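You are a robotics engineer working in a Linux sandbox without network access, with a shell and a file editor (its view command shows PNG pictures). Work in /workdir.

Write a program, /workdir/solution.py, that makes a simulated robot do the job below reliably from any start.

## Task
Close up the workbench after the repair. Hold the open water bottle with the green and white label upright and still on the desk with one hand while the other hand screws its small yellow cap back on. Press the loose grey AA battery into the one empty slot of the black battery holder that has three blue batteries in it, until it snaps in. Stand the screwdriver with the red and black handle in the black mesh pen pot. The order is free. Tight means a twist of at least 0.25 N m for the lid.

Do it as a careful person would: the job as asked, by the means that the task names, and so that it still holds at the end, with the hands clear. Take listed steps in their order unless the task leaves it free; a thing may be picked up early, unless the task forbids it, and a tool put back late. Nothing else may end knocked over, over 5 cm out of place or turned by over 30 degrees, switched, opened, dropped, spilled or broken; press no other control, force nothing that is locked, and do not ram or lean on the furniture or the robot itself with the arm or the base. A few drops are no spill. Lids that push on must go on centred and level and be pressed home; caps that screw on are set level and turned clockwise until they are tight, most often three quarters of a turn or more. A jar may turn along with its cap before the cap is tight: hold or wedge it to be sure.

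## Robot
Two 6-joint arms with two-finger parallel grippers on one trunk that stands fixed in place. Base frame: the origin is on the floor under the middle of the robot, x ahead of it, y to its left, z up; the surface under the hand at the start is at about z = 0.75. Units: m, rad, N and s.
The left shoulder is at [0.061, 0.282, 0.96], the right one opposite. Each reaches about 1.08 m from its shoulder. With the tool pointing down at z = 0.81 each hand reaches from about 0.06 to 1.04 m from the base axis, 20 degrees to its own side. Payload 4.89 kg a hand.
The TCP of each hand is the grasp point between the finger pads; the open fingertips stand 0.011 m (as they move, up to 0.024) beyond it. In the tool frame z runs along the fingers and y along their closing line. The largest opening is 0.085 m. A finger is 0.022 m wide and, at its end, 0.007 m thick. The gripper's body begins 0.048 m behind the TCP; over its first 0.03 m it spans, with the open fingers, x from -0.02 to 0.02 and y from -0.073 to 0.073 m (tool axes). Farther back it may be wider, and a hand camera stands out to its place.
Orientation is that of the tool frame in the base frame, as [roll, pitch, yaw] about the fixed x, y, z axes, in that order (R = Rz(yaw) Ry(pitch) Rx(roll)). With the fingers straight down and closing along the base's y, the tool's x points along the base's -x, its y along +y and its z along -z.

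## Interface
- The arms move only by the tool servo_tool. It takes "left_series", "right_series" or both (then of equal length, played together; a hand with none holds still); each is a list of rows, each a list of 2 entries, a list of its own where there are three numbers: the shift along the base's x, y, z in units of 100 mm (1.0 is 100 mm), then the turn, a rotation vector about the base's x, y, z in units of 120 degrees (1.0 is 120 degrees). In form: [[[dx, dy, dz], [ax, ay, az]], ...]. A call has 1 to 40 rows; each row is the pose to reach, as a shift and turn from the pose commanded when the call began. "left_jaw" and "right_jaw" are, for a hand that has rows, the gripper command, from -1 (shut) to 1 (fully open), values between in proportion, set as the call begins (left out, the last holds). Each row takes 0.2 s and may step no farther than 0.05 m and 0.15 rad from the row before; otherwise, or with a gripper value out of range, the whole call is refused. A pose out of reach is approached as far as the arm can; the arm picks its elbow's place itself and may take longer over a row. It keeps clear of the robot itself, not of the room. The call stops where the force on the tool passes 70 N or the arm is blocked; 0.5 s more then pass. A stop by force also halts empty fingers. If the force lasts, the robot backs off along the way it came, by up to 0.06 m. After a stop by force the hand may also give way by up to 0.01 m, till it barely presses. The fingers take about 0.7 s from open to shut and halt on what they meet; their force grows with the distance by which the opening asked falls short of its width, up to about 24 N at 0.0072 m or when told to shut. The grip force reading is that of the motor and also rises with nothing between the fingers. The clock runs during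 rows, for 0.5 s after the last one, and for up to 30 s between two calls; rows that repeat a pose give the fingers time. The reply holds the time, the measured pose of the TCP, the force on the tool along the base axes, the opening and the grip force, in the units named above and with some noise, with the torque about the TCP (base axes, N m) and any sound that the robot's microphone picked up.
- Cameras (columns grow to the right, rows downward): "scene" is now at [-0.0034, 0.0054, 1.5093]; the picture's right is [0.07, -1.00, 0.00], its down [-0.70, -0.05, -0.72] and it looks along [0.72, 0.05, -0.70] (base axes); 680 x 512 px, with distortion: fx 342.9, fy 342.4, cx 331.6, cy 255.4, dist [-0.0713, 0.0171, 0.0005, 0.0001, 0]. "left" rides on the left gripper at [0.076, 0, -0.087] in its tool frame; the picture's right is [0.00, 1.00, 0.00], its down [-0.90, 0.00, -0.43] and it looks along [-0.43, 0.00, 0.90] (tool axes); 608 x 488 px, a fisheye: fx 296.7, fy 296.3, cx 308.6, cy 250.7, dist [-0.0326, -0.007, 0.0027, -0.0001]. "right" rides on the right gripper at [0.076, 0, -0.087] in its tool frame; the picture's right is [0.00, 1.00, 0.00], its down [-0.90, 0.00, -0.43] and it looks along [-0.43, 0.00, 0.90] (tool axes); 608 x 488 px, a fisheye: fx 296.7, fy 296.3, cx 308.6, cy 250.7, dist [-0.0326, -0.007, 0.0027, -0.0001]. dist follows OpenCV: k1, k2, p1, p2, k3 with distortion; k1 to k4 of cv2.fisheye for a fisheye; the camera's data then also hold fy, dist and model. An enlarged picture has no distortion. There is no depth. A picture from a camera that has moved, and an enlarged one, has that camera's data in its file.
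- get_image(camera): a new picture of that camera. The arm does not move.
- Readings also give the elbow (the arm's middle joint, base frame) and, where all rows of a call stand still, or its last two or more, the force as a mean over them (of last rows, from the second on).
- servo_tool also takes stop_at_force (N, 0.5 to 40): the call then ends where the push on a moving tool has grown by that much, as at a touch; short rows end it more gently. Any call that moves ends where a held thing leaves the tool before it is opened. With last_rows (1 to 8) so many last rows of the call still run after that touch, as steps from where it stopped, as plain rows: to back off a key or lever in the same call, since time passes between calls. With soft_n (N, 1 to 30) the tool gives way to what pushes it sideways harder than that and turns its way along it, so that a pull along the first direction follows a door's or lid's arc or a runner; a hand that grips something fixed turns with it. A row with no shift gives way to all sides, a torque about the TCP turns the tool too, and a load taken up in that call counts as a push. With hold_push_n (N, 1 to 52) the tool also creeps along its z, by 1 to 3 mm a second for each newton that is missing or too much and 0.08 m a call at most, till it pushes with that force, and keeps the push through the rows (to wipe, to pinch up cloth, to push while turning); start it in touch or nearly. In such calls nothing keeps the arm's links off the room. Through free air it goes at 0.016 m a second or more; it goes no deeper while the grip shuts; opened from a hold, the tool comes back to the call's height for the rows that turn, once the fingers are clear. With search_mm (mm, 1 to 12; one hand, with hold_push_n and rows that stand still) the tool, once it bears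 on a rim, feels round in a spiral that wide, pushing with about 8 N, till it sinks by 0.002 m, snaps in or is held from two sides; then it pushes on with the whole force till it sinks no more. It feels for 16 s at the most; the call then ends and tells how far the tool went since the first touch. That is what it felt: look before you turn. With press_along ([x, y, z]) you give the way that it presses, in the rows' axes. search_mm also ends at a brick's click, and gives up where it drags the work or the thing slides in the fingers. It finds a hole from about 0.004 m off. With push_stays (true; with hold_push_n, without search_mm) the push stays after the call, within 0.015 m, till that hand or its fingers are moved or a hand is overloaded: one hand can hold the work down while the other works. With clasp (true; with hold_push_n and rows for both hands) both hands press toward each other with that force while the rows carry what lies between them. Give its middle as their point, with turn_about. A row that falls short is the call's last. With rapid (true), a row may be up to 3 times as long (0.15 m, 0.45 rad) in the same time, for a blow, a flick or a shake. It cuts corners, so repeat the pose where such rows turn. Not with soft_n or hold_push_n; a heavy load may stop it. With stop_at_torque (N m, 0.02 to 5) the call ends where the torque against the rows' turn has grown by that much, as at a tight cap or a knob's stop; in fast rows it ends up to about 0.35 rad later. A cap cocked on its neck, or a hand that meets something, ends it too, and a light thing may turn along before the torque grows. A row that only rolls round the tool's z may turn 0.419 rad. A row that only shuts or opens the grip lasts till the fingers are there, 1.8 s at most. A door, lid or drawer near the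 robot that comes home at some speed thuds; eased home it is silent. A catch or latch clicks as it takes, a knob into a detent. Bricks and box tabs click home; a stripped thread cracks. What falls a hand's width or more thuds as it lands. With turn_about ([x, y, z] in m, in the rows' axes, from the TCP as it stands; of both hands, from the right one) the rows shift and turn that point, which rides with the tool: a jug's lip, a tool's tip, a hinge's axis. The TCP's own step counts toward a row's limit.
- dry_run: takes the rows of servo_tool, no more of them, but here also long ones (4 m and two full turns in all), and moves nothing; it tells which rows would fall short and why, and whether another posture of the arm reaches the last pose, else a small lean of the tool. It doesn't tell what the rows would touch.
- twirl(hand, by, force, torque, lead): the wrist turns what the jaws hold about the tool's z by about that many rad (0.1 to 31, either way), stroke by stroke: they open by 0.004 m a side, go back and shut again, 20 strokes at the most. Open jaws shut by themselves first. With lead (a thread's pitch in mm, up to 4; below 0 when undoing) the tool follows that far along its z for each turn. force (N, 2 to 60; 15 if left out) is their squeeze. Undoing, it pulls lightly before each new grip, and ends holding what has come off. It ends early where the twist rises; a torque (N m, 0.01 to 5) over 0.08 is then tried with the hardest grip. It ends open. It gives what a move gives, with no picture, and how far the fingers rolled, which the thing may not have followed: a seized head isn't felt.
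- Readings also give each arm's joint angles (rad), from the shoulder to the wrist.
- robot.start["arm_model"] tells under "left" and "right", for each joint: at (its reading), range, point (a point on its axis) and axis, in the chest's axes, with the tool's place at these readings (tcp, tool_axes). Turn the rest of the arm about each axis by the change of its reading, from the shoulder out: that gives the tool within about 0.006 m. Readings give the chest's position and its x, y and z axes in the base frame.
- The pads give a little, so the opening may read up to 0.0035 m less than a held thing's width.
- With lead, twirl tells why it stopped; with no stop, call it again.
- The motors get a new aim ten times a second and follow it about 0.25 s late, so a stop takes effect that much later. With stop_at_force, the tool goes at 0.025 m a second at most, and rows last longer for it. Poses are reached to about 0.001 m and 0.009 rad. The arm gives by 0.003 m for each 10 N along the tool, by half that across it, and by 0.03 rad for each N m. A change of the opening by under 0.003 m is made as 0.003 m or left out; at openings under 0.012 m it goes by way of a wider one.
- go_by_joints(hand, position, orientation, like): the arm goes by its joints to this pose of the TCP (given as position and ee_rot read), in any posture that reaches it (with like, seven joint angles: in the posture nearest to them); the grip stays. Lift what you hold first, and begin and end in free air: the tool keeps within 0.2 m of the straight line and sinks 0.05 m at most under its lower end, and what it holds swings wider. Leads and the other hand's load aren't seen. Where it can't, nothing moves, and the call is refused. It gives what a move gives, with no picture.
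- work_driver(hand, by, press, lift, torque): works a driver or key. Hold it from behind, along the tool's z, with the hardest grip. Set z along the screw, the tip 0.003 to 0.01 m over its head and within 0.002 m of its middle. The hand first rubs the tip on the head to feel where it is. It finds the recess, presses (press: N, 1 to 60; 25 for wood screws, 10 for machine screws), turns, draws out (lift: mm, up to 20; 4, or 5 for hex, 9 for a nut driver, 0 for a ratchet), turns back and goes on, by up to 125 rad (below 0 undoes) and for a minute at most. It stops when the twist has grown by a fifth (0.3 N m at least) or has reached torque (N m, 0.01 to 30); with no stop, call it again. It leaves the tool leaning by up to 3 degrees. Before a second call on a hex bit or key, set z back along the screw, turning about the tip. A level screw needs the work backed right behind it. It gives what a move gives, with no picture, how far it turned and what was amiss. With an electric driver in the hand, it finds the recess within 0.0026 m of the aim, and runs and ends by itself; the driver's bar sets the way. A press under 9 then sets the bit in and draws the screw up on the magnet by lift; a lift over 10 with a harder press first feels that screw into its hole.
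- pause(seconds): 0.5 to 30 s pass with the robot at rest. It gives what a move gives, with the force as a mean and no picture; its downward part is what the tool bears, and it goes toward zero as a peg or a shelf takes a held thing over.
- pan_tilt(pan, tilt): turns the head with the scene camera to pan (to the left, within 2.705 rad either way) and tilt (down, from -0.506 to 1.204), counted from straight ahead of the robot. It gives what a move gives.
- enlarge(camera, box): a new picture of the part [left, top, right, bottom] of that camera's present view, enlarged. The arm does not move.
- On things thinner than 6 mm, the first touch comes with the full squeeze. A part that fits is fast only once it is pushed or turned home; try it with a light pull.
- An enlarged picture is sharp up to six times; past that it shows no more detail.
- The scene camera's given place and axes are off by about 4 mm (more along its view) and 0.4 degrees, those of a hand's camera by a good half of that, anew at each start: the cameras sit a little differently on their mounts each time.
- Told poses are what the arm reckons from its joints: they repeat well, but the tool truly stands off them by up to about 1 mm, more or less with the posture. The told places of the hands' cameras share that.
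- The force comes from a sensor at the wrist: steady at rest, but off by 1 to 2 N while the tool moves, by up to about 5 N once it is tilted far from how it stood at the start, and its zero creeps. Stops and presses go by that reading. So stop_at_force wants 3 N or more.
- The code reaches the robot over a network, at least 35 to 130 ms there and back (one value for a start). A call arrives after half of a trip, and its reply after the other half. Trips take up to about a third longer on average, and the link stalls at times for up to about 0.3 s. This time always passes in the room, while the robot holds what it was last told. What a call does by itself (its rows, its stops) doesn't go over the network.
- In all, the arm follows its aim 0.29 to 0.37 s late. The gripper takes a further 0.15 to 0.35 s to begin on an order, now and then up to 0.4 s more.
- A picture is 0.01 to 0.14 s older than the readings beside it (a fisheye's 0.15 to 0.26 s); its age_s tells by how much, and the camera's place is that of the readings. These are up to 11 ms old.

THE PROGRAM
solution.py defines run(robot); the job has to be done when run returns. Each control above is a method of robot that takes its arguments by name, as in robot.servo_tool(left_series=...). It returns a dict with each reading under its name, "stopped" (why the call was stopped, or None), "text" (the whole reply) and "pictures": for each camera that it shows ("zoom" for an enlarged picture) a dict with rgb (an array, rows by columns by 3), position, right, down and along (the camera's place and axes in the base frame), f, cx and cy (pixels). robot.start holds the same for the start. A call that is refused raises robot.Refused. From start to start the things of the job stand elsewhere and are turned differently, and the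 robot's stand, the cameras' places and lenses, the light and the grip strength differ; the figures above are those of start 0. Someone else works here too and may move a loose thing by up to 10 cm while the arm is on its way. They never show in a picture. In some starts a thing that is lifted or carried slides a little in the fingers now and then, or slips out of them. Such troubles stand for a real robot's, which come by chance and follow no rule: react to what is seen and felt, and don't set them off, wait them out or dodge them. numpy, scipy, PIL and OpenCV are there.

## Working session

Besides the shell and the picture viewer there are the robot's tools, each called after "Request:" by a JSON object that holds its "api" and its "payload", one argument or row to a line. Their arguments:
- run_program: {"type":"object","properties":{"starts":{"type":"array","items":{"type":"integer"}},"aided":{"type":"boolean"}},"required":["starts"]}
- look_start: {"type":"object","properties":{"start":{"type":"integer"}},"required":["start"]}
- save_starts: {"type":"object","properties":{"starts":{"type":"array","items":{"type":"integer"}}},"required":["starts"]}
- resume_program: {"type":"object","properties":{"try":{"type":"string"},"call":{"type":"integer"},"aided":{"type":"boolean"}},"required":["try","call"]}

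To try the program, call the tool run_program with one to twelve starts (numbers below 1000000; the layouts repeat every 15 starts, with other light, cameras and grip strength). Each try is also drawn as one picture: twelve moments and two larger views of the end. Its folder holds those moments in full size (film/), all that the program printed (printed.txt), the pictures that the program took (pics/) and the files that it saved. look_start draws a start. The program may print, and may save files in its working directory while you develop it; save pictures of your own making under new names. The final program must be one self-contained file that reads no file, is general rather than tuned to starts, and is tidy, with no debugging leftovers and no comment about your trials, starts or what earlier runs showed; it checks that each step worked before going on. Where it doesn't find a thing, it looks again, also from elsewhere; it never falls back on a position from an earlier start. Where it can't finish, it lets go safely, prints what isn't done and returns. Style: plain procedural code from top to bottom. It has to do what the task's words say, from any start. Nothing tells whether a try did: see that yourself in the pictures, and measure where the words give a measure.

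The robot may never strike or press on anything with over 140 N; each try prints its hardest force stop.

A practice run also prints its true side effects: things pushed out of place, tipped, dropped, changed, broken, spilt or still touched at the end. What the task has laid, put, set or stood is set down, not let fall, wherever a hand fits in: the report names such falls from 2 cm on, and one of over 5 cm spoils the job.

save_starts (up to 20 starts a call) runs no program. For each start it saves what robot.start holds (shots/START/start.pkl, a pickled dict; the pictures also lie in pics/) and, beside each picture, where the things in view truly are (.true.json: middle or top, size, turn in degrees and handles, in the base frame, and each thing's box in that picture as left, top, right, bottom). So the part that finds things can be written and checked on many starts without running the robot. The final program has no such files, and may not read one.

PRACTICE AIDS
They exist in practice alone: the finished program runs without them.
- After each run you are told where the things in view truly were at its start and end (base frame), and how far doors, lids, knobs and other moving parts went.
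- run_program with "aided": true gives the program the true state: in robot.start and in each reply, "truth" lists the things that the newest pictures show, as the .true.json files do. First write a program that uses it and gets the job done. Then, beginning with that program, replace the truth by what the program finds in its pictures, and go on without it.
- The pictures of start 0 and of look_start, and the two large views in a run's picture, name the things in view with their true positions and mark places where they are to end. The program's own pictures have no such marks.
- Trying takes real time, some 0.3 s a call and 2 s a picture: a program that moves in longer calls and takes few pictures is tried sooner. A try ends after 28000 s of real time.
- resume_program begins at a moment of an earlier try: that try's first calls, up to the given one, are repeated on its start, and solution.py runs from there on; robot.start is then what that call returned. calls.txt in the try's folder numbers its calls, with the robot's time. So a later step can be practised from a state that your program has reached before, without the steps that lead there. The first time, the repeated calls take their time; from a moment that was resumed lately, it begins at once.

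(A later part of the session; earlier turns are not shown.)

```bash
cd /workdir; ls; ls dev; cat build.sh; wc -l dev/p*.py; cat dev/p1_base.py
```

```text
__pycache__
build.sh
dev
dev_old1
pics
runs
shots
solution.py
start0
brief.sh
core.py
data.py
lib0.py
load.py
mont.py
p1_base.py
p2_cam.py
p3_aided.py
p3_look.py
p3_see.py
p3_track.py
p4_jobs.py
shadow.py
t_ik.py
t_plan.py
t_redetect.py
t_sim.py
t_stats.py
t_track.py
win.sh
x_dry.py
x_head.py
#!/bin/sh
cd /workdir
cat dev/p1_base.py dev/p2_cam.py dev/p3_see.py dev/p3_track.py dev/p3_look.py dev/p4_jobs.py > dev/core.py
if [ "$1" = final ]; then cp dev/core.py solution.py; else cat dev/core.py dev/shadow.py $2 > solution.py; fi
python -m py_compile solution.py && wc -l solution.py
  377 dev/p1_base.py
  117 dev/p2_cam.py
  103 dev/p3_aided.py
  172 dev/p3_look.py
  177 dev/p3_see.py
   80 dev/p3_track.py
  551 dev/p4_jobs.py
 1577 total
"""Close up the workbench: cap the bottle, fit the battery, stand the screwdriver in the pot."""

import cv2
import numpy as np
from scipy.optimize import least_squares
from scipy.spatial.transform import Rotation

# ---------------------------------------------------------------- sizes (m) and state

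HANDS = ("left", "right")
SIDE = {"left": 1.0, "right": -1.0}
OTHER = {"left": "right", "right": "left"}
UP = np.array([0.0, 0.0, 1.0])
FULL_OPENING = 0.085
JOINT_LOW = np.array([-2.967, -1.658, 0.035, -1.152, 0.0, -3.054])
JOINT_HIGH = np.array([2.967, 1.955, 2.862, 4.765, 2.967, 3.054])
MAST = np.array([[-0.03, 0.0, 0.04, 1.0]])  # the pole that bears the head: x, y, radius and height

BOTTLE_RADIUS, BOTTLE_HEIGHT = 0.032, 0.213
CAP_RADIUS, CAP_HEIGHT = 0.016, 0.013
CELL_RADIUS, CELL_LENGTH = 0.0072, 0.050
HOLDER_HEIGHT, SLOT_PITCH = 0.020, 0.0149
POT_RADIUS, POT_HEIGHT = 0.040, 0.098
DRIVER_LENGTH, HANDLE_RADIUS = 0.144, 0.0095
CLUTTER_HEIGHT = 0.21

state = {}   # the robot, its latest reading, what is known of the desk and the cameras' corrections
things = {}  # where each thing of the job was last seen: its middle "at" and its "axis"
loose = []   # the things that still stand or lie free on the desk
held = {}    # what each hand carries: its "name", and its "at" and "axis" in the tool's frame


def require(condition, complaint):
    if not condition:
        raise RuntimeError(complaint)


# ---------------------------------------------------------------- geometry


def vec(*values):
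    return np.array(values, float)


def unit(v):
    return v / np.linalg.norm(v)


def heading(angle):
    return vec(np.cos(angle), np.sin(angle), 0.0)


def bearing(v):
    return np.arctan2(v[1], v[0])


def level_distance(a, b):
    return np.linalg.norm((a - b)[:2])


def at_height(point, height):
    """The point over or under the given one that lies this high above the desk."""
    return vec(point[0], point[1], state["desk"] + height)


def turn(axis, angle):
    return Rotation.from_rotvec(axis * angle).as_matrix()


def tool_frame(camera_side, lean=0.0):
    """Fingers down with the camera toward a bearing; a positive lean lifts the camera's side."""
    x = heading(camera_side) * np.cos(lean) + UP * np.sin(lean)
    z = heading(camera_side) * np.sin(lean) - UP * np.cos(lean)
    return np.column_stack([x, np.cross(z, x), z])


def finger_reach(opening):
    """How far the fingertips stand beyond the TCP; the linkage pushes them out as it shuts."""
    return 0.024 - 0.92 * (0.057 - np.sqrt(0.057 ** 2 - (opening / 2 - 0.005) ** 2))


# ---------------------------------------------------------------- the arms and their clearance


def arm_posture(hand, p, frame):
    """The six joint angles and the corners of the arm at a pose, or None out of reach."""
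    s, along = SIDE[hand], frame[:, 2]
    shoulder = vec(0.06, 0.42 * s, 0.96)
    wrist = p - 0.242 * along
    spread = level_distance(wrist, shoulder)
    if spread < 0.14:
        return None
    swing = bearing(wrist - shoulder) + s * np.arcsin(0.134 / spread)
    ahead, across = heading(swing), heading(swing + np.pi / 2)
    pitch = np.arctan2(-along @ ahead, -along[2])
    link = ahead * np.cos(pitch) - UP * np.sin(pitch)
    fore = wrist - 0.1 * link + 0.134 * s * across
    out, rise = (fore - shoulder) @ ahead, fore[2] - shoulder[2]
    fold = (out ** 2 + rise ** 2 - 0.425 ** 2 - 0.392 ** 2) / (2 * 0.425 * 0.392)
    if abs(fold) > 1:
        return None
    bend = np.arccos(fold)
    lift = np.arctan2(out, rise) - np.arctan2(0.392 * np.sin(bend), 0.425 + 0.392 * np.cos(bend))
    joints = vec(-s * swing, lift, bend, lift + bend - pitch,
                 np.arccos(np.clip(-s * along @ across, -1, 1)),
                 np.arctan2(-s * link @ frame[:, 1], -link @ frame[:, 0]))
    elbow = shoulder + 0.425 * (ahead * np.sin(lift) + UP * np.cos(lift))
    inward = -0.135 * s * across
    return joints, [shoulder, shoulder + inward, elbow + inward, elbow, fore, fore + inward, wrist]


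def frame_of(hand, joints):
    """The tool's orientation at these joint angles."""
    s = SIDE[hand]
    return (turn(UP, -s * joints[0]) @ turn(vec(0, 1, 0), joints[1] + joints[2] - joints[3])
            @ turn(vec(s, 0, 0), joints[4] - np.pi / 2) @ turn(UP, s * joints[5]) @ tool_frame(np.pi))


def hand_balls(p, frame, opening):
    """The fingers (first four rows), gripper, camera and wrist as rows of x, y, z and radius."""
    half = opening / 2
    balls = [[x, s * (half + 0.003), finger_reach(opening) - 0.007, 0.007]
             for s in (1, -1) for x in (0.005, -0.005)]
    for s in (1, -1):
        balls += [[0, s * (half + 0.008), -0.008, 0.014], [0, s * (half + 0.014), -0.030, 0.020],
                  [0, s * (0.036 + 0.4 * half), -0.052, 0.020], [0, s * (0.046 + 0.2 * half), -0.070, 0.020],
                  [0, s * 0.018, -0.078, 0.030]]
    balls += [[0, 0, z, 0.041] for z in np.arange(-0.105, -0.27, -0.026)]
    balls += [[0.082, 0, -0.101, 0.026], [0.055, 0, -0.120, 0.016]]
    balls = np.array(balls, float)
    balls[:, :3] = p + balls[:, :3] @ frame.T
    return balls


def arm_balls(corners):
    """The links as rows of x, y, z and radius, from the shoulder out; the motors' housings overhang their corners."""
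    links = zip(corners, corners[1:], (0, 0, 0.035, 0, 0.025, 0.028), (0.06, 0.052, 0.062, 0.041, 0.045, 0.047),
                (3, 10, 3, 11, 4, 3))
    return np.vstack([np.c_[np.linspace(a + overhang * unit(a - b), b, count), np.full(count, radius)]
                      for a, b, overhang, radius, count in links])


def load_balls(hand, p, frame):
    """What a hand carries as rows of x, y, z and radius."""
    if hand not in held:
        return np.zeros((0, 4))
    half, radius = {"cap": (0.0, 0.018), "battery": (0.018, 0.009), "screwdriver": (0.063, 0.011)}[held[hand]["name"]]
    middles = held[hand]["at"] + np.linspace(-half, half, 7)[:, None] * held[hand]["axis"]
    return np.c_[p + middles @ frame.T, np.full(7, radius)]


def body_balls(hand, p, frame, opening):
    posture = arm_posture(hand, p, frame)
    links = [arm_balls(posture[1])] if posture else []
    return np.vstack([hand_balls(p, frame, opening), *links, load_balls(hand, p, frame)])


def posts(ignore):
    """The loose things on the desk as upright cylinders: rows of x, y, radius and height."""
    shapes = {"bottle": [(0, 0.033, 0.15), (0, 0.027, 0.175), (0, 0.019, 0.219)],
              "pot": [(0, 0.042, 0.10)] + [(0, 0.06, 0.14)] * state["potted"], "cap": [(0, 0.017, 0.025)],
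              "battery": [(along, 0.009, 0.015) for along in (-0.018, -0.006, 0.006, 0.018)],
              "screwdriver": [(along, 0.012, 0.02) for along in np.linspace(-0.063, 0.063, 8)]}
    rows = []
    for name, thing in things.items():
        if name in shapes and name not in ignore:
            for along, radius, height in shapes[name]:
                middle = thing["at"] + along * thing["axis"]
                rows.append([middle[0], middle[1], radius, height])
    return np.array(rows).reshape(-1, 4)


def gap_to_posts(balls, cylinders):
    out = np.linalg.norm(balls[:, None, :2] - cylinders[:, :2], axis=2) - cylinders[:, 2]
    over = balls[:, None, 2] - state["desk"] - cylinders[:, 3]
    gaps = np.hypot(np.maximum(out, 0), np.maximum(over, 0)) + np.minimum(np.maximum(out, over), 0)
    return np.min(gaps - balls[:, 3:], initial=1.0)


def gap_between(balls, others):
    return np.min(np.linalg.norm(balls[:, None, :3] - others[:, :3], axis=2) - balls[:, 3:] - others[:, 3])


def surroundings(hand, ignore=(), alone=False):
    """What a hand has to keep clear of: the loose things, the clutter behind them, the other arm (alone: at home)."""
    other = OTHER[hand]
    return {"posts": posts(ignore), "back": state["back"],
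            "other": body_balls(other, *(home_pose(other) if alone else pose(other)), reading(other, "opening"))}


def clearance(hand, p, frame, opening, around):
    """The least room (m) that the arm has at a pose; closeness to a joint's limit counts as little room."""
    posture = arm_posture(hand, p, frame)
    if posture is None:
        return -1.0
    joints, corners = posture
    gripper, arm = hand_balls(p, frame, opening), arm_balls(corners)
    carried = load_balls(hand, p, frame)
    outer = np.vstack([gripper, arm[16:], carried])
    over_desk = outer[:, 2] - state["desk"]
    before, above = around["back"] - outer[:, 0], over_desk - CLUTTER_HEIGHT
    to_clutter = np.hypot(np.maximum(before, 0), np.maximum(above, 0)) + np.minimum(np.maximum(before, above), 0)
    stand = np.maximum(outer[:, 0] - 0.18, over_desk - 0.06)
    pedestal = np.array([[*corners[0][:2], 0.065, corners[0][2] + 0.06 - state["desk"]]])
    return min(0.25 * np.min(np.minimum(joints - JOINT_LOW, JOINT_HIGH - joints) - [0, 0, 0.03, 0.03, 0.2, 0.03]),
               gap_to_posts(outer, around["posts"]),
               np.min(to_clutter - outer[:, 3]),
               np.min(stand - outer[:, 3]),
               np.min(gripper[14:, 2] - gripper[14:, 3]) - state["desk"],
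               np.min(arm[:, 2] - arm[:, 3]) - state["desk"],
               gap_to_posts(arm, MAST),
               gap_to_posts(np.vstack([gripper, arm[24:]]), pedestal),
               gap_between(np.vstack([gripper, arm[28:]]), arm[:10]),
               gap_between(gripper[:14], arm[16:27]),
               gap_between(gripper[-2:], arm[16:27]),
               gap_between(np.vstack([gripper, arm, carried]), around["other"]))


# ---------------------------------------------------------------- moving


def command(name, **arguments):
    reply = getattr(state["robot"], name)(**arguments)
    if "left_position" in reply:
        state["reading"] = reply
    return reply


def reading(hand, name):
    return np.array(state["reading"][hand + "_" + name], float)


def pose(hand):
    return reading(hand, "position"), Rotation.from_euler("xyz", reading(hand, "ee_rot")).as_matrix()


def play(hand, poses, **options):
    """Send poses as rows, in as many calls as it takes; the last reply tells of a stop."""
    for first in range(0, len(poses), 28):
        p0, frame0 = pose(hand)
        rows = [[((p - p0) / 0.1).tolist(),
                 (Rotation.from_matrix(frame @ frame0.T).as_rotvec() / np.radians(120)).tolist()]
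                for p, frame in poses[first:first + 28]]
        reply = command("servo_tool", **{hand + "_series": rows}, **options)
        if reply["stopped"]:
            break
    return reply


def straight(start, end, step):
    """Poses along the line between two poses, the end included."""
    spin = Rotation.from_matrix(end[1] @ start[1].T).as_rotvec()
    count = int(max(np.linalg.norm(end[0] - start[0]) / step, np.linalg.norm(spin) / 0.08)) + 1
    return [(start[0] + (end[0] - start[0]) * k / count, turn(spin, k / count) @ start[1])
            for k in range(1, count + 1)]


def sweep(hand, start, end, step):
    """Like straight, but the tool turns the way round that its joints allow."""
    postures = arm_posture(hand, *start), arm_posture(hand, *end)
    if None in postures:
        return None
    first, change = postures[0][0], postures[1][0] - postures[0][0]
    spin = abs(change[0]) + abs(change[1] + change[2] - change[3]) + abs(change[4]) + abs(change[5])
    count = int(max(np.linalg.norm(end[0] - start[0]) / step, spin / 0.1)) + 1
    return [(start[0] + (end[0] - start[0]) * k / count, frame_of(hand, first + change * k / count))
            for k in range(1, count + 1)]


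def move(hand, p, frame=None, step=0.02):
    """Go straight to a pose, and fail if something stops the arm."""
    end = (p, pose(hand)[1] if frame is None else frame)
    reply = play(hand, straight(pose(hand), end, step) + [end])
    require(not reply["stopped"], f"the {hand} hand was stopped: {reply['stopped']}")


def settle(hand, p, frame):
    """Go straight to a pose and trim away what the arm falls short of it."""
    for _ in range(3):
        move(hand, p, frame, step=0.012)
        here, facing = pose(hand)
        if np.linalg.norm(here - p) < 0.0006 and Rotation.from_matrix(facing @ frame.T).magnitude() < 0.008:
            break


def feel_towards(hand, p, force=4.0, step=0.002):
    """Creep toward a point; True if the hand touched something on the way. An arm that is blocked goes back."""
    start = pose(hand)
    stopped = play(hand, straight(start, (p, start[1]), step), stop_at_force=force)["stopped"]
    if stopped and "blocked" in stopped:
        move(hand, *start)
        require(False, f"the {hand} arm was blocked")
    return bool(stopped)


def hold_still(hand, rows=3, **options):
    return command("servo_tool", **{hand + "_series": [[[0, 0, 0], [0, 0, 0]]] * rows}, **options)


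def set_jaw(hand, opening):
    """Ask for an opening; gives the one that the fingers reach."""
    hold_still(hand, 2, **{hand + "_jaw": float(np.clip(2 * opening / FULL_OPENING - 1, -1, 1))})
    return float(reading(hand, "opening"))


def in_reach(hand, spot, height):
    """The point this high over a spot, drawn toward the shoulder where the lifted arm could not get there."""
    shoulder = vec(0.06, 0.42 * SIDE[hand], 0.0)
    return at_height(shoulder + (spot - shoulder) * min(1.0, 0.79 / level_distance(spot, shoulder)), height)


def home_pose(hand):
    return vec(0.46, 0.36 * SIDE[hand], state["desk"] + 0.40), tool_frame(np.pi)


def route(hand, start, end, opening, around, step):
    """The lowest way between two poses that leaves enough room: its least room and its poses."""
    ends = [clearance(hand, *place, opening, around) for place in (start, end)]
    wanted = min(0.025, min(ends) - 0.003)
    best = (-np.inf, None)
    for by_home in (False, True):
        for height in (-np.inf, 0.10, 0.16, 0.22, 0.28, 0.34, 0.40):
            raised = [(vec(p[0], p[1], max(p[2], state["desk"] + height)), frame) for p, frame in (start, end)]
            stops = [start, raised[0]] + [home_pose(hand)] * by_home + [raised[1], end]
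            legs = [sweep(hand, a, b, step) for a, b in zip(stops, stops[1:]) if b[0] is not a[0]]
            if None in legs:
                continue
            poses = [place for leg in legs for place in leg]
            postures = [arm_posture(hand, *place) for place in [start] + poses]
            if None in postures or np.abs(np.diff([joints for joints, _ in postures], axis=0)).max() > 0.6:
                continue
            room = min(clearance(hand, *place, opening, around) for place in poses)
            if room >= wanted:
                return max(room, 0.0), poses
            if room > best[0]:
                best = (room, poses)
    return best


def travel(hand, p, frame, ignore=()):
    """Go to a pose round or over whatever stands in the way."""
    room, poses = route(hand, pose(hand), (p, frame), float(reading(hand, "opening")),
                        surroundings(hand, ignore), 0.02 if hand in held else 0.03)
    require(room >= 0, f"the {hand} hand has no clear way")
    reply = play(hand, poses + poses[-1:])
    require(not reply["stopped"], f"the {hand} hand was stopped: {reply['stopped']}")
    require(np.linalg.norm(pose(hand)[0] - p) < 0.01, f"the {hand} hand fell short")


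def go_home(hand):
    travel(hand, *home_pose(hand))


def withdraw(hand, distance):
    p, frame = pose(hand)
    move(hand, p - distance * frame[:, 2], step=0.012)


def choose(hand, options, opening, around):
    """Of options (cost, poses), the one that best trades room against cost: its worth, room and poses."""
    best = (-np.inf, -1.0, None)
    for cost, poses in sorted(options, key=lambda option: option[0]):
        room, worth = 0.03, 0.03 - cost
        for place in poses:
            if worth <= best[0]:
                break
            room = min(room, clearance(hand, *place, opening, around))
            worth = room - cost - (room <= 0)
        if worth > best[0]:
            best = (worth, room, poses)
    return best


def wrist_cost(hand, p, frame):
    """A slight liking for postures with the wrist near the middle of its range."""
    posture = arm_posture(hand, p, frame)
    return 1.0 if posture is None else 0.0005 * abs(posture[0][5]) + 0.002 * abs(np.cos(posture[0][4]))
```

```bash
cd /workdir; cat dev/p4_jobs.py
```

```text
# ---------------------------------------------------------------- taking, carrying and putting down

WIDTH = {"cap": 2 * CAP_RADIUS, "battery": 2 * CELL_RADIUS, "screwdriver": 0.021}


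def in_fingers(p, frame, thing):
    """A thing's middle and axis in the tool's frame, once the fingers have centred it."""
    between = vec(1, 0, 1)
    return {"at": frame.T @ (thing["at"] - p) * between, "axis": unit(frame.T @ thing["axis"] * between)}


def carried(hand):
    """The middle and axis of what a hand carries, in the base frame."""
    p, frame = pose(hand)
    return {"at": p + frame @ held[hand]["at"], "axis": frame @ held[hand]["axis"]}


def pose_for(thing, at, axis, closing):
    """The tool's pose that brings a thing in the fingers to a place and axis, the fingers closing along a line."""
    closing, y = unit(closing - axis * (axis @ closing)), vec(0, 1, 0)
    frame = (np.column_stack([axis, closing, np.cross(axis, closing)])
             @ np.array([thing["axis"], y, np.cross(thing["axis"], y)]))
    return at - frame @ thing["at"], frame


def level_pose(thing, at, axis):
    """The same for a long thing that is to lie level, with the fingers pointing down."""
    return min((pose_for(thing, at, axis, sign * np.cross(UP, axis)) for sign in (1, -1)), key=lambda place: place[1][2, 2])


def tip_height(p, frame, opening):
    """How high the lowest corner of the fingertips is over the desk."""
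    corner = 0.011 * abs(frame[2, 0]) + (opening / 2 + 0.007) * abs(frame[2, 1])
    return p[2] + finger_reach(opening) * frame[2, 2] - corner - state["desk"]


def tips(hand):
    return tip_height(*pose(hand), reading(hand, "opening"))


def holds(hand, name):
    return abs(reading(hand, "opening") - WIDTH[name]) < 0.005 and reading(hand, "grip_force") > 8


def close_view(hand, name, thing):
    p, frame = pose(hand)
    middle = thing["at"] + np.mean(WATCHED[name][:2]) * thing["axis"]
    return in_tool(hand_view(hand, p + frame @ middle, 0.04), p, frame)


def grip(hand, name, thing):
    """Shut the fingers on a thing and note how it looks between them."""
    set_jaw(hand, 0.0)
    require(holds(hand, name), f"the fingers missed the {name}")
    first = in_fingers(*pose(hand), thing)
    held[hand] = dict(first, name=name, first=first, view=close_view(hand, name, first))
    things.pop(name, None)


def follow(hand):
    """Make sure that a hand still has its thing, and measure how far that has slid since it was gripped."""
    name, first = held[hand]["name"], held[hand]["first"]
    require(holds(hand, name), f"the {name} slipped out")
    slide, agreement = slide_between(held[hand]["view"], close_view(hand, name, first), name, first)
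    require(agreement > 0.2, f"the {name} has shifted too far in the fingers")
    held[hand].update(at=slid(first["at"], slide), axis=turn(vec(0, 1, 0), slide[2]) @ first["axis"])


def let_go(hand, play_room):
    """Open the fingers, first barely so that the thing settles between them."""
    width = WIDTH[held.pop(hand)["name"]]
    set_jaw(hand, width + 0.004)
    set_jaw(hand, width + play_room)


def grasp_ways(name, axis):
    """Ways to come at a thing that lies with this axis: the camera's side, lean, roll and cost."""
    if name == "cap" and axis[2] < 0.5:  # only a steep lean lets the hand roll it over by a quarter turn
        sides = ANY_SIDE if axis[2] < -0.5 else [bearing(-axis), bearing(axis)]
        return [(side, lean, 0.0, 0.04 * (lean != 50 or heading(side) @ axis > 0.5))
                for side in sides for lean in (50, 0, 25, -20, 35)]
    if name == "cap":
        return [(side, lean, 0.0, 0.0005 * abs(lean)) for side in ANY_SIDE for lean in (0, 10, -10, 20, -20, 30)]
    if name == "battery":
        ways = [(bearing(sign * axis), lean, 0.008 * (sign > 0 or lean > 0) + 0.0003 * abs(lean))
                for sign in (-1, 1) for lean in (0, -12, 12, 30, 40, 50, 60)]
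        return [(side, lean, roll, cost + 0.2 * abs(roll)) for side, lean, cost in ways for roll in (0.0, 0.15, -0.15)]
    ways = [(bearing(axis), lean, 0.0004 * abs(40 - lean)) for lean in (40, 50, 30, 15, 0)]
    ways += [(bearing(-axis), lean, 0.0004 * (45 + lean)) for lean in (-25, -15, 0)]
    ways += [(bearing(-axis), lean, 0.1) for lean in (25, 45)]  # these serve only to lay it somewhere freer
    return [(side, lean, roll, cost + 0.08 * abs(roll)) for side, lean, cost in ways for roll in (0, 0.2, -0.2, 0.35, -0.35)]


def grasp_poses(name, thing, side, lean, roll):
    """The pose that takes a thing with the fingertips just off the desk, and the poses that lead in."""
    frame = turn(heading(side), roll) @ tool_frame(side, np.radians(lean))
    point = thing["at"] - 0.050 * thing["axis"] * (name == "screwdriver")
    if name == "cap":
        point = point + frame[:, 0] * frame[2, 0] * (0.008 if abs(thing["axis"][2]) > 0.5 else -0.008)
    p = point - frame[:, 2] * (0.0025 + tip_height(point, frame, WIDTH[name]) / frame[2, 2])
    return [(p - frame[:, 2] * back, frame) for back in (0.0, 0.04, 0.08)]


def plan_grasp(hand, name):
    """The best grasp; for a thing that lies right at the clutter, one that reaches as little over its edge as it can."""
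    around, options = surroundings(hand, ignore=[name]), []
    for *way, cost in grasp_ways(name, things[name]["axis"]):
        poses = grasp_poses(name, things[name], *way)
        options.append((cost + wrist_cost(hand, *poses[0]), poses))
    for beyond in (0.05, 0.085, 0.13):
        around["back"] = max(state["back"], things[name]["at"][0] + beyond)
        worth, room, poses = choose(hand, options, WIDTH[name] + 0.02, around)
        if room > 0:
            break
    return worth - (around["back"] - state["back"]), room, poses


def come_down(hand, name, poses):
    """Go to where a grasp begins; if it reaches over the clutter's edge, then from above and by feel."""
    if clearance(hand, *poses[0], reading(hand, "opening"), surroundings(hand, ignore=[name])) > 0:
        return travel(hand, *poses[-1])
    travel(hand, at_height(poses[-1][0], CLUTTER_HEIGHT + 0.05), poses[-1][1])
    for p, _ in poses[:0:-1]:
        require(not feel_towards(hand, p, force=5.0, step=0.005), f"the hand met something over the {name}")


def pick_up(hand, name):
    """Take a thing off the desk, looking at it again on the way down, and lift it a little."""
    require(not held, "the hands are not free")
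    set_jaw(hand, WIDTH[name] + 0.02)
    overlook(hand, name)
    if look_of(name, things[name]["axis"]) == "cap":
        things[name]["axis"] = -UP if shows_hollow(hand) else UP
    _, room, poses = plan_grasp(hand, name)
    require(room > 0, f"there is no room to take the {name}")
    come_down(hand, name, poses)
    planned, wanted = things[name]["at"], in_fingers(*poses[0], things[name])
    for back in (0.025, 0.015):
        require(sight(hand, name) and level_distance(things[name]["at"], planned) < 0.012, f"the {name} has moved")
        p, frame = pose_for(wanted, things[name]["at"], things[name]["axis"], poses[0][1][:, 1])
        settle(hand, p - back * frame[:, 2], frame)
    if feel_towards(hand, p, force=6.0, step=0.005):
        require(np.linalg.norm(pose(hand)[0] - p) < 0.005, f"the fingers met something beside the {name}")
        withdraw(hand, 0.002)
    grip(hand, name, things[name])
    move(hand, pose(hand)[0] + 0.025 * UP, step=0.008)
    follow(hand)


def plan_rest(hand):
    """The best way to lay what a hand carries on open desk, so that it can well be taken again; the cap top up."""
    name, here, closing = held[hand]["name"], carried(hand)["at"], pose(hand)[1][:, 1]
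    around, options = surroundings(hand), []
    spots = [spot for spot in state["bare"] if gap_to_posts(np.array([[*spot, 0.0]]), around["posts"]) > 0.05]
    for spot in sorted(spots, key=lambda spot: level_distance(spot, here))[:40]:
        for way in map(heading, np.radians(np.arange(0, 360, 45))):
            for axis in (UP, way, -UP) if name == "cap" else (way,):
                at = at_height(spot, MIDDLE_HEIGHT[look_of(name, axis)])
                p, frame = level_pose(held[hand], at, way) if axis is way else pose_for(held[hand], at, axis, way)
                if frame[2, 2] < -0.3:
                    grasp = min(grasp_ways(name, axis), key=lambda grasp: grasp[3] - 0.001 * heading(grasp[0]) @ way)
                    again = grasp_poses(name, {"at": at, "axis": axis}, *grasp[:3])
                    poses = [(p, frame), *again[::2], (p - 0.05 * frame[:, 2], frame), (p + 0.04 * UP, frame)]
                    cost = 0.02 * (1 - axis[2]) + 0.05 * level_distance(spot, here) - 0.001 * frame[:, 1] @ closing
                    options.append((cost + wrist_cost(hand, p, frame), poses))
    return choose(hand, options, WIDTH[name] + 0.02, around)


def put_down(hand):
    name = held[hand]["name"]
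    _, room, poses = plan_rest(hand)
    require(room > 0, f"there is no room to put the {name} down")
    travel(hand, *poses[-1])
    touched = feel_towards(hand, poses[0][0] - 0.015 * UP)
    laid = carried(hand)
    if not touched or pose(hand)[0][2] - poses[0][0][2] > 0.012:
        state["bare"] = [spot for spot in state["bare"] if level_distance(spot, laid["at"]) > 0.1]
        require(False, "the desk was not felt where it should be")
    axis = np.round(laid["axis"][2]) * UP if abs(laid["axis"][2]) > 0.7 else heading(bearing(laid["axis"]))
    things[name] = {"at": at_height(laid["at"], MIDDLE_HEIGHT[look_of(name, axis)]), "axis": axis}
    let_go(hand, 0.016)
    withdraw(hand, 0.05)


def touch_top(hand, spot, height, frame):
    """Come down with the fingers shut on a top that should be about this high; gives its height."""
    set_jaw(hand, 0.0)
    p = at_height(spot, height + finger_reach(0.0))
    settle(hand, p + 0.012 * UP, frame)
    feel_towards(hand, p - 0.012 * UP, step=0.001)
    return tips(hand)


# ---------------------------------------------------------------- the bottle's cap

LOOSE_CAP_TOP = BOTTLE_HEIGHT + CAP_HEIGHT / 2
TIGHT = 0.34  # N m at the wrist: the twist asked for, and a margin


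def take_cap(hand):
    """Take the cap top up; one that lies otherwise is first rolled over on the desk, a quarter turn at a time."""
    for _ in range(6):
        pick_up(hand, "cap")
        if carried(hand)["axis"][2] > 0.9:
            return
        put_down(hand)
    require(False, "the cap would not lie top up")


def plan_hold(hand):
    """The best way to take the bottle from the side, under the hand that will turn the cap."""
    bottle, options = things["bottle"]["at"], []
    turning = [body_balls(OTHER[hand], at_height(bottle, BOTTLE_HEIGHT + 0.015), tool_frame(side), 0.04)
               for side in np.radians(np.arange(0, 360, 45))]
    turning = np.vstack([balls[4:23] for balls in turning] + [turning[0]])
    for side in np.radians(np.arange(0, 360, 10)):
        for dip in np.radians([14, 21, 28]):
            for camera_up in (False, True):
                frame = tool_frame(side, np.pi / 2 - dip) * (1 if camera_up else vec(-1, -1, 1))
                p = at_height(bottle, 0.11) - 0.003 * heading(side)
                poses = [(p - back * heading(side), frame) for back in (0.0, 0.04, 0.075)]
                poses.append((poses[-1][0] + 0.12 * UP, frame))
                gap = gap_between(body_balls(hand, p, frame, FULL_OPENING), turning)
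                if gap > 0.004:
                    cost = wrist_cost(hand, p, frame) + 0.005 * dip * (1 + camera_up) + max(0.025 - gap, 0)
                    options.append((cost, poses))
    return choose(hand, options, FULL_OPENING, surroundings(hand, ignore=["bottle", "cap"], alone=True))


def plan_turning(hand, alone=False):
    """The best way for a hand to stand upright over the bottle."""
    options = []
    for frame in map(tool_frame, ANY_SIDE):
        poses = [(at_height(things["bottle"]["at"], BOTTLE_HEIGHT + up), frame) for up in (0.02, 0.085)]
        options.append((wrist_cost(hand, *poses[0]), poses))
    return choose(hand, options, WIDTH["cap"] + 0.016, surroundings(hand, ["bottle"], alone))


def hold_bottle(hand):
    """Close a hand round the bottle while the other hand's camera watches that it stays where it was."""
    require(sight(OTHER[hand], "bottle"), "the bottle is no longer there")
    _, room, poses = plan_hold(hand)
    require(room > 0, "there is no room to hold the bottle")
    watch(OTHER[hand], "bottle", poses)
    set_jaw(hand, FULL_OPENING)
    for place in (poses[3], poses[2]):
        travel(hand, *place)
        require(not has_moved(OTHER[hand], "bottle"), "the bottle has moved")
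    state["steady"] = hand
    require(not feel_towards(hand, poses[0][0], step=0.005), "the hand met something beside the bottle")
    settle(hand, *poses[0])
    set_jaw(hand, 2 * BOTTLE_RADIUS + 0.003)
    require(set_jaw(hand, 2 * BOTTLE_RADIUS - 0.011) > 2 * BOTTLE_RADIUS - 0.008, "the fingers missed the bottle")


def let_go_of_bottle():
    hand, state["steady"] = state["steady"], None
    set_jaw(hand, max(2 * BOTTLE_RADIUS + 0.003, reading(hand, "opening")))
    set_jaw(hand, FULL_OPENING)
    p, frame = pose(hand)
    move(hand, p - 0.075 * heading(bearing(frame[:, 2])), step=0.01)


def over_neck(hand):
    """Bring the hand upright over the held bottle and place the neck exactly."""
    _, room, poses = plan_turning(hand)
    require(room > 0, "there is no room over the bottle")
    travel(hand, *poses[1])
    require(sight(hand, "bottle"), "the bottle's neck was not seen")
    return at_height(things["bottle"]["at"], BOTTLE_HEIGHT), poses[1][1]


def set_cap_on(hand):
    """Set the cap level on the neck, feeling round for it if it comes down on the rim."""
    for _ in range(3):
        neck, upright = over_neck(hand)
        for up in (0.025, 0.012):
            follow(hand)
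            p, frame = pose_for(held[hand], neck, UP, upright[:, 1])
            settle(hand, p + up * UP, frame)
        require(feel_towards(hand, p - 0.007 * UP, step=0.001), "the bottle's neck was not felt")
        if carried(hand)["at"][2] - neck[2] > 0.003:
            hold_still(hand, hold_push_n=6, search_mm=5, press_along=[0, 0, -1])
        if carried(hand)["at"][2] - neck[2] < 0.003:
            let_go(hand, 0.012)
            loose.remove("cap")
            move(hand, pose(hand)[0] + 0.035 * UP)
            return neck, upright
        move(hand, pose(hand)[0] + 0.03 * UP, step=0.008)
    require(False, "the cap would not sit on the neck")


def straddle_cap(hand, neck):
    """From a touch on the cap's top, open the fingers and lower them to its sides."""
    frame = tool_frame(bearing(pose(hand)[1][:, 0]))
    top = tips(hand)
    move(hand, pose(hand)[0] + 0.004 * UP)
    set_jaw(hand, WIDTH["cap"] + 0.012)
    settle(hand, at_height(neck, top - 0.0105 + finger_reach(WIDTH["cap"])), frame)


def tighten(hand):
    """Turn the cap on by small steps till the wrist feels that it is tight; tells if it got there."""
    rest = reading(hand, "torque")[2]
    set_jaw(hand, 0.0)
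    for _ in range(30):
        if reading(hand, "torque")[2] - rest >= TIGHT:
            return True
        p, frame = pose(hand)
        play(hand, [(p, turn(UP, -0.012) @ frame)] * 3)
    return False


def screw_cap_down(hand, neck, frame):
    """Screw the cap tight and check that it went down the thread; one that did not is taken off again."""
    before = touch_top(hand, neck, LOOSE_CAP_TOP, frame)
    if before < LOOSE_CAP_TOP - 0.008:
        loose.append("cap")
        require(False, "the cap is not on the bottle")
    straddle_cap(hand, neck)
    for _ in range(3):
        command("twirl", hand=hand, by=7.0, force=12, torque=0.08, lead=3.0)
        tight = tighten(hand)
        set_jaw(hand, WIDTH["cap"] + 0.012)
        if tight:
            break
    withdraw(hand, 0.025)
    after = touch_top(hand, neck, LOOSE_CAP_TOP, tool_frame(bearing(pose(hand)[1][:, 0])))
    if tight and (before - after > 0.0015 or after < LOOSE_CAP_TOP - 0.002):
        return withdraw(hand, 0.05)
    straddle_cap(hand, neck)
    command("twirl", hand=hand, by=-9.0, force=20, lead=-3.0)
    grip(hand, "cap", {"at": pose(hand)[0] - (finger_reach(WIDTH["cap"]) - 0.004) * UP, "axis": UP})
    if feel_towards(hand, pose(hand)[0] + 0.02 * UP, force=6.0):
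        let_go(hand, 0.012)
    else:
        loose.append("cap")
    require(False, "the cap did not screw down")


def cap_bottle():
    require("bottle" in things, "the bottle was not found")
    worth = {hand: min(plan_hold(hand)[0], plan_turning(OTHER[hand], alone=True)[0]) for hand in HANDS}
    steady = "left" if worth["left"] > worth["right"] - 0.008 else "right"
    hand = OTHER[steady]
    if "cap" in loose:
        take_cap(hand)
    overlook(hand, "bottle")
    hold_bottle(steady)
    screw_cap_down(hand, *(set_cap_on(hand) if "cap" in loose else over_neck(hand)))


# ---------------------------------------------------------------- the battery

CELL_TOP = 0.019  # where the fingertips meet the batteries that are home in the holder


def take_battery(hand):
    """Take the battery with the fingers upright and its minus end toward the camera; else lay it down to try anew."""
    other_end = 1.0
    for _ in range(4):
        pick_up(hand, "battery")
        upright = pose(hand)[1][2, 0] < 0.1
        if upright:
            battery = carried(hand)
            near = np.sign(held[hand]["axis"][0])
            end = battery["at"] + near * battery["axis"] * CELL_LENGTH / 2
            rim = rim_darkness(hand_view(hand, end, 0.02), end, near * battery["axis"])
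            minus = rim > min(0.25, other_end + 0.08)
            for record in (held[hand], held[hand]["first"]):
                record["axis"] = record["axis"] * (-near if minus else near)
            if minus:
                return
            other_end = rim
        put_down(hand)
    require(False, "the battery's ends could not be told apart")


def lay_in_slot(hand):
    """Lower the battery into the slot, shifting it lengthwise if it comes down on an end wall."""
    overlook(hand, "holder", [bearing(-things["holder"]["axis"])])
    for shift in (0.0, 0.0025, -0.0025, 0.0):
        follow(hand)
        slot = things["holder"]
        move(hand, *level_pose(held[hand], at_height(slot["at"], 0.07) + 0.035 * slot["axis"], slot["axis"]))
        require(sight(hand, "holder") and level_distance(things["holder"]["at"], slot["at"]) < 0.012,
                "the holder has moved")
        slot = things["holder"]
        for height in (0.045, 0.034):
            follow(hand)
            p, frame = level_pose(held[hand], at_height(slot["at"], height) + shift * slot["axis"], slot["axis"])
            settle(hand, p, frame)
        require(feel_towards(hand, p - 0.022 * UP, step=0.001), "the holder was not felt")
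        if min(tips(hand) - CELL_TOP, carried(hand)["at"][2] - state["desk"] - 0.0235) < 0.0018:
            break
    move(hand, pose(hand)[0] + 0.001 * UP)
    let_go(hand, 0.008)
    loose.remove("battery")
    move(hand, pose(hand)[0] + 0.03 * UP)


def press_home(hand):
    """Press the battery till it snaps in; one that lies askew is taken out again."""
    slot = things["holder"]
    frame = tool_frame(bearing(-slot["axis"]))
    top = touch_top(hand, slot["at"], CELL_TOP + 0.005, frame)
    for force in (16, 26, 36):
        if CELL_TOP + 0.002 < top < CELL_TOP + 0.008:
            hold_still(hand, 10, hold_push_n=force)
            top = tips(hand)
    withdraw(hand, 0.012)
    if abs(top - CELL_TOP) <= 0.002:
        return
    loose.append("battery")
    require(top > CELL_TOP, "the battery is not in the slot")
    set_jaw(hand, WIDTH["battery"] + 0.016)
    feel_towards(hand, at_height(slot["at"], CELL_TOP + finger_reach(WIDTH["battery"])), step=0.001)
    withdraw(hand, 0.0015)
    grip(hand, "battery", {"at": at_height(slot["at"], top - CELL_RADIUS), "axis": slot["axis"]})
    require(False, "the battery lay askew in the slot")


def fit_battery():
    if "holder" not in things:
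        find_holder()
    hand = "left" if things["holder"]["at"][1] > 0 else "right"
    if "battery" in loose:
        take_battery(hand)
        lay_in_slot(hand)
    else:
        look_down(hand, things["holder"]["at"], [bearing(-things["holder"]["axis"])])
    press_home(hand)


# ---------------------------------------------------------------- the screwdriver


def plan_pot(hand, thing):
    """The best way to lower a screwdriver, held like this, tip first and leaning a little into the pot."""
    floor, options = at_height(things["pot"]["at"], 0.004), []
    rim = np.array([[floor[0], floor[1], POT_RADIUS, POT_HEIGHT]])
    for side in np.radians(np.arange(0, 360, 45)):
        axis = -(UP * np.cos(0.22) + heading(side) * np.sin(0.22))
        for closing in map(heading, ANY_SIDE):
            p, frame = pose_for(thing, floor - axis * DRIVER_LENGTH / 2, axis, closing)
            poses = [(p, frame), (p + 0.06 * UP, frame), (p - 0.05 * frame[:, 2], frame), (p + 0.125 * UP, frame)]
            if gap_to_posts(hand_balls(p, frame, 0.045), rim) > 0.004:
                options.append((wrist_cost(hand, p, frame) + 0.01 * (1 + frame[2, 2]), poses))
    return choose(hand, options, 0.045, surroundings(hand, ignore=["screwdriver", "pot"]))


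def screwdriver_worth(hand):
    """How well a hand could both take the screwdriver and stand it in the pot; taking it counts for more."""
    worth, _, poses = plan_grasp(hand, "screwdriver")
    return min(worth, max(plan_pot(hand, in_fingers(*poses[0], things["screwdriver"]))[0], -0.5))


def red_over_pot(hand):
    """Whether the hand's camera sees the screwdriver's red handle over the pot's rim."""
    middle = at_height(things["pot"]["at"], POT_HEIGHT)
    view = hand_view(hand, middle, 0.07)
    red = [level_map(view, colours(view)["red"], middle, 55, 0.001, height) for height in np.arange(0.085, 0.125, 0.004)]
    return np.nan_to_num(red).max() > 0.5


def stand_screwdriver():
    require("screwdriver" in things and "pot" in things, "the screwdriver or the pot was not found")
    hand = "left" if screwdriver_worth("left") > screwdriver_worth("right") + 0.005 else "right"
    pick_up(hand, "screwdriver")
    watch(hand, "pot")
    require(sight(hand, "pot"), "the pot is no longer there")
    follow(hand)
    _, room, poses = plan_pot(hand, held[hand])
    require(room > 0, "there is no room at the pot")
    watch(OTHER[hand], "pot", poses)
    travel(hand, *poses[-1])
    p, frame = poses[0]
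    middle, axis = p + frame @ held[hand]["at"], frame @ held[hand]["axis"]
    follow(hand)
    p, frame = pose_for(held[hand], middle, axis, frame[:, 1])
    settle(hand, p + 0.12 * UP, frame)
    require(not has_moved(OTHER[hand], "pot"), "the pot has moved")
    touched = feel_towards(hand, p - 0.015 * UP, step=0.005)
    require(touched and pose(hand)[0][2] - p[2] < 0.012, "the screwdriver did not reach the pot's floor")
    require(not has_moved(OTHER[hand], "pot"), "the pot has moved")
    let_go(hand, 0.025)
    state["potted"] = True
    withdraw(hand, 0.06)
    require(red_over_pot(hand) or red_over_pot(OTHER[hand]), "the screwdriver was not seen in the pot")
    loose.remove("screwdriver")


# ---------------------------------------------------------------- the whole job


def clear_hand(hand):
    """Let go of the bottle or put down what the hand still carries, and take the hand out of the way."""
    if hand == state["steady"]:
        let_go_of_bottle()
        return go_home(hand)
    if hand in held and not holds(hand, held[hand]["name"]):
        del held[hand]
    if hand not in held and reading(hand, "opening") > 0.003 and reading(hand, "grip_force") > 8:
        set_jaw(hand, reading(hand, "opening") + 0.012)
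    p, frame = pose(hand)
    if p[2] < state["desk"] + 0.26 and frame[2, 2] < -0.1:
        move(hand, in_reach(hand, p, 0.28), step=0.015)
    if hand in held:
        put_down(hand)
    go_home(hand)


def clear_hands():
    """Clear both hands, the one at the bottle last, and each once more if it was hindered."""
    waiting = sorted(HANDS, key=lambda hand: hand == state["steady"])
    for hand in waiting * 2:
        try:
            if hand in waiting:
                clear_hand(hand)
                waiting.remove(hand)
        except (RuntimeError, state["robot"].Refused) as trouble:
            print(f"While clearing the hands: {trouble}.")


def run(robot):
    state.update(robot=robot, reading=robot.start, desk=0.75, back=0.45, steady=None, potted=False,
                 mount={hand: np.zeros(6) for hand in HANDS}, cast={camera: np.zeros(2) for camera in HANDS + ("scene",)})
    things.clear()
    held.clear()
    loose[:] = ["bottle", "pot", "cap", "battery", "screwdriver"]
    jobs = [("find the things", survey), ("cap the bottle", cap_bottle), ("fit the battery", fit_battery),
            ("stand the screwdriver in the pot", stand_screwdriver)]
    tries, upset = dict.fromkeys([words for words, _ in jobs], 0), False
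    clear_hands()
    while jobs and tries[jobs[0][0]] < 5:
        words, job = jobs.pop(0)
        tries[words] += 1
        try:
            if upset and job is not survey:
                search_further(best_finds(strip_tour(0.15, (0.0,)), loose))
            job()
            upset = False
        except (RuntimeError, robot.Refused) as trouble:
            print(f"Could not yet {words}: {trouble}.")
            jobs.insert(0 if job is survey else len(jobs), (words, job))
            upset = True
        clear_hands()
    for words, _ in jobs:
        print(f"Not done: {words}.")
```

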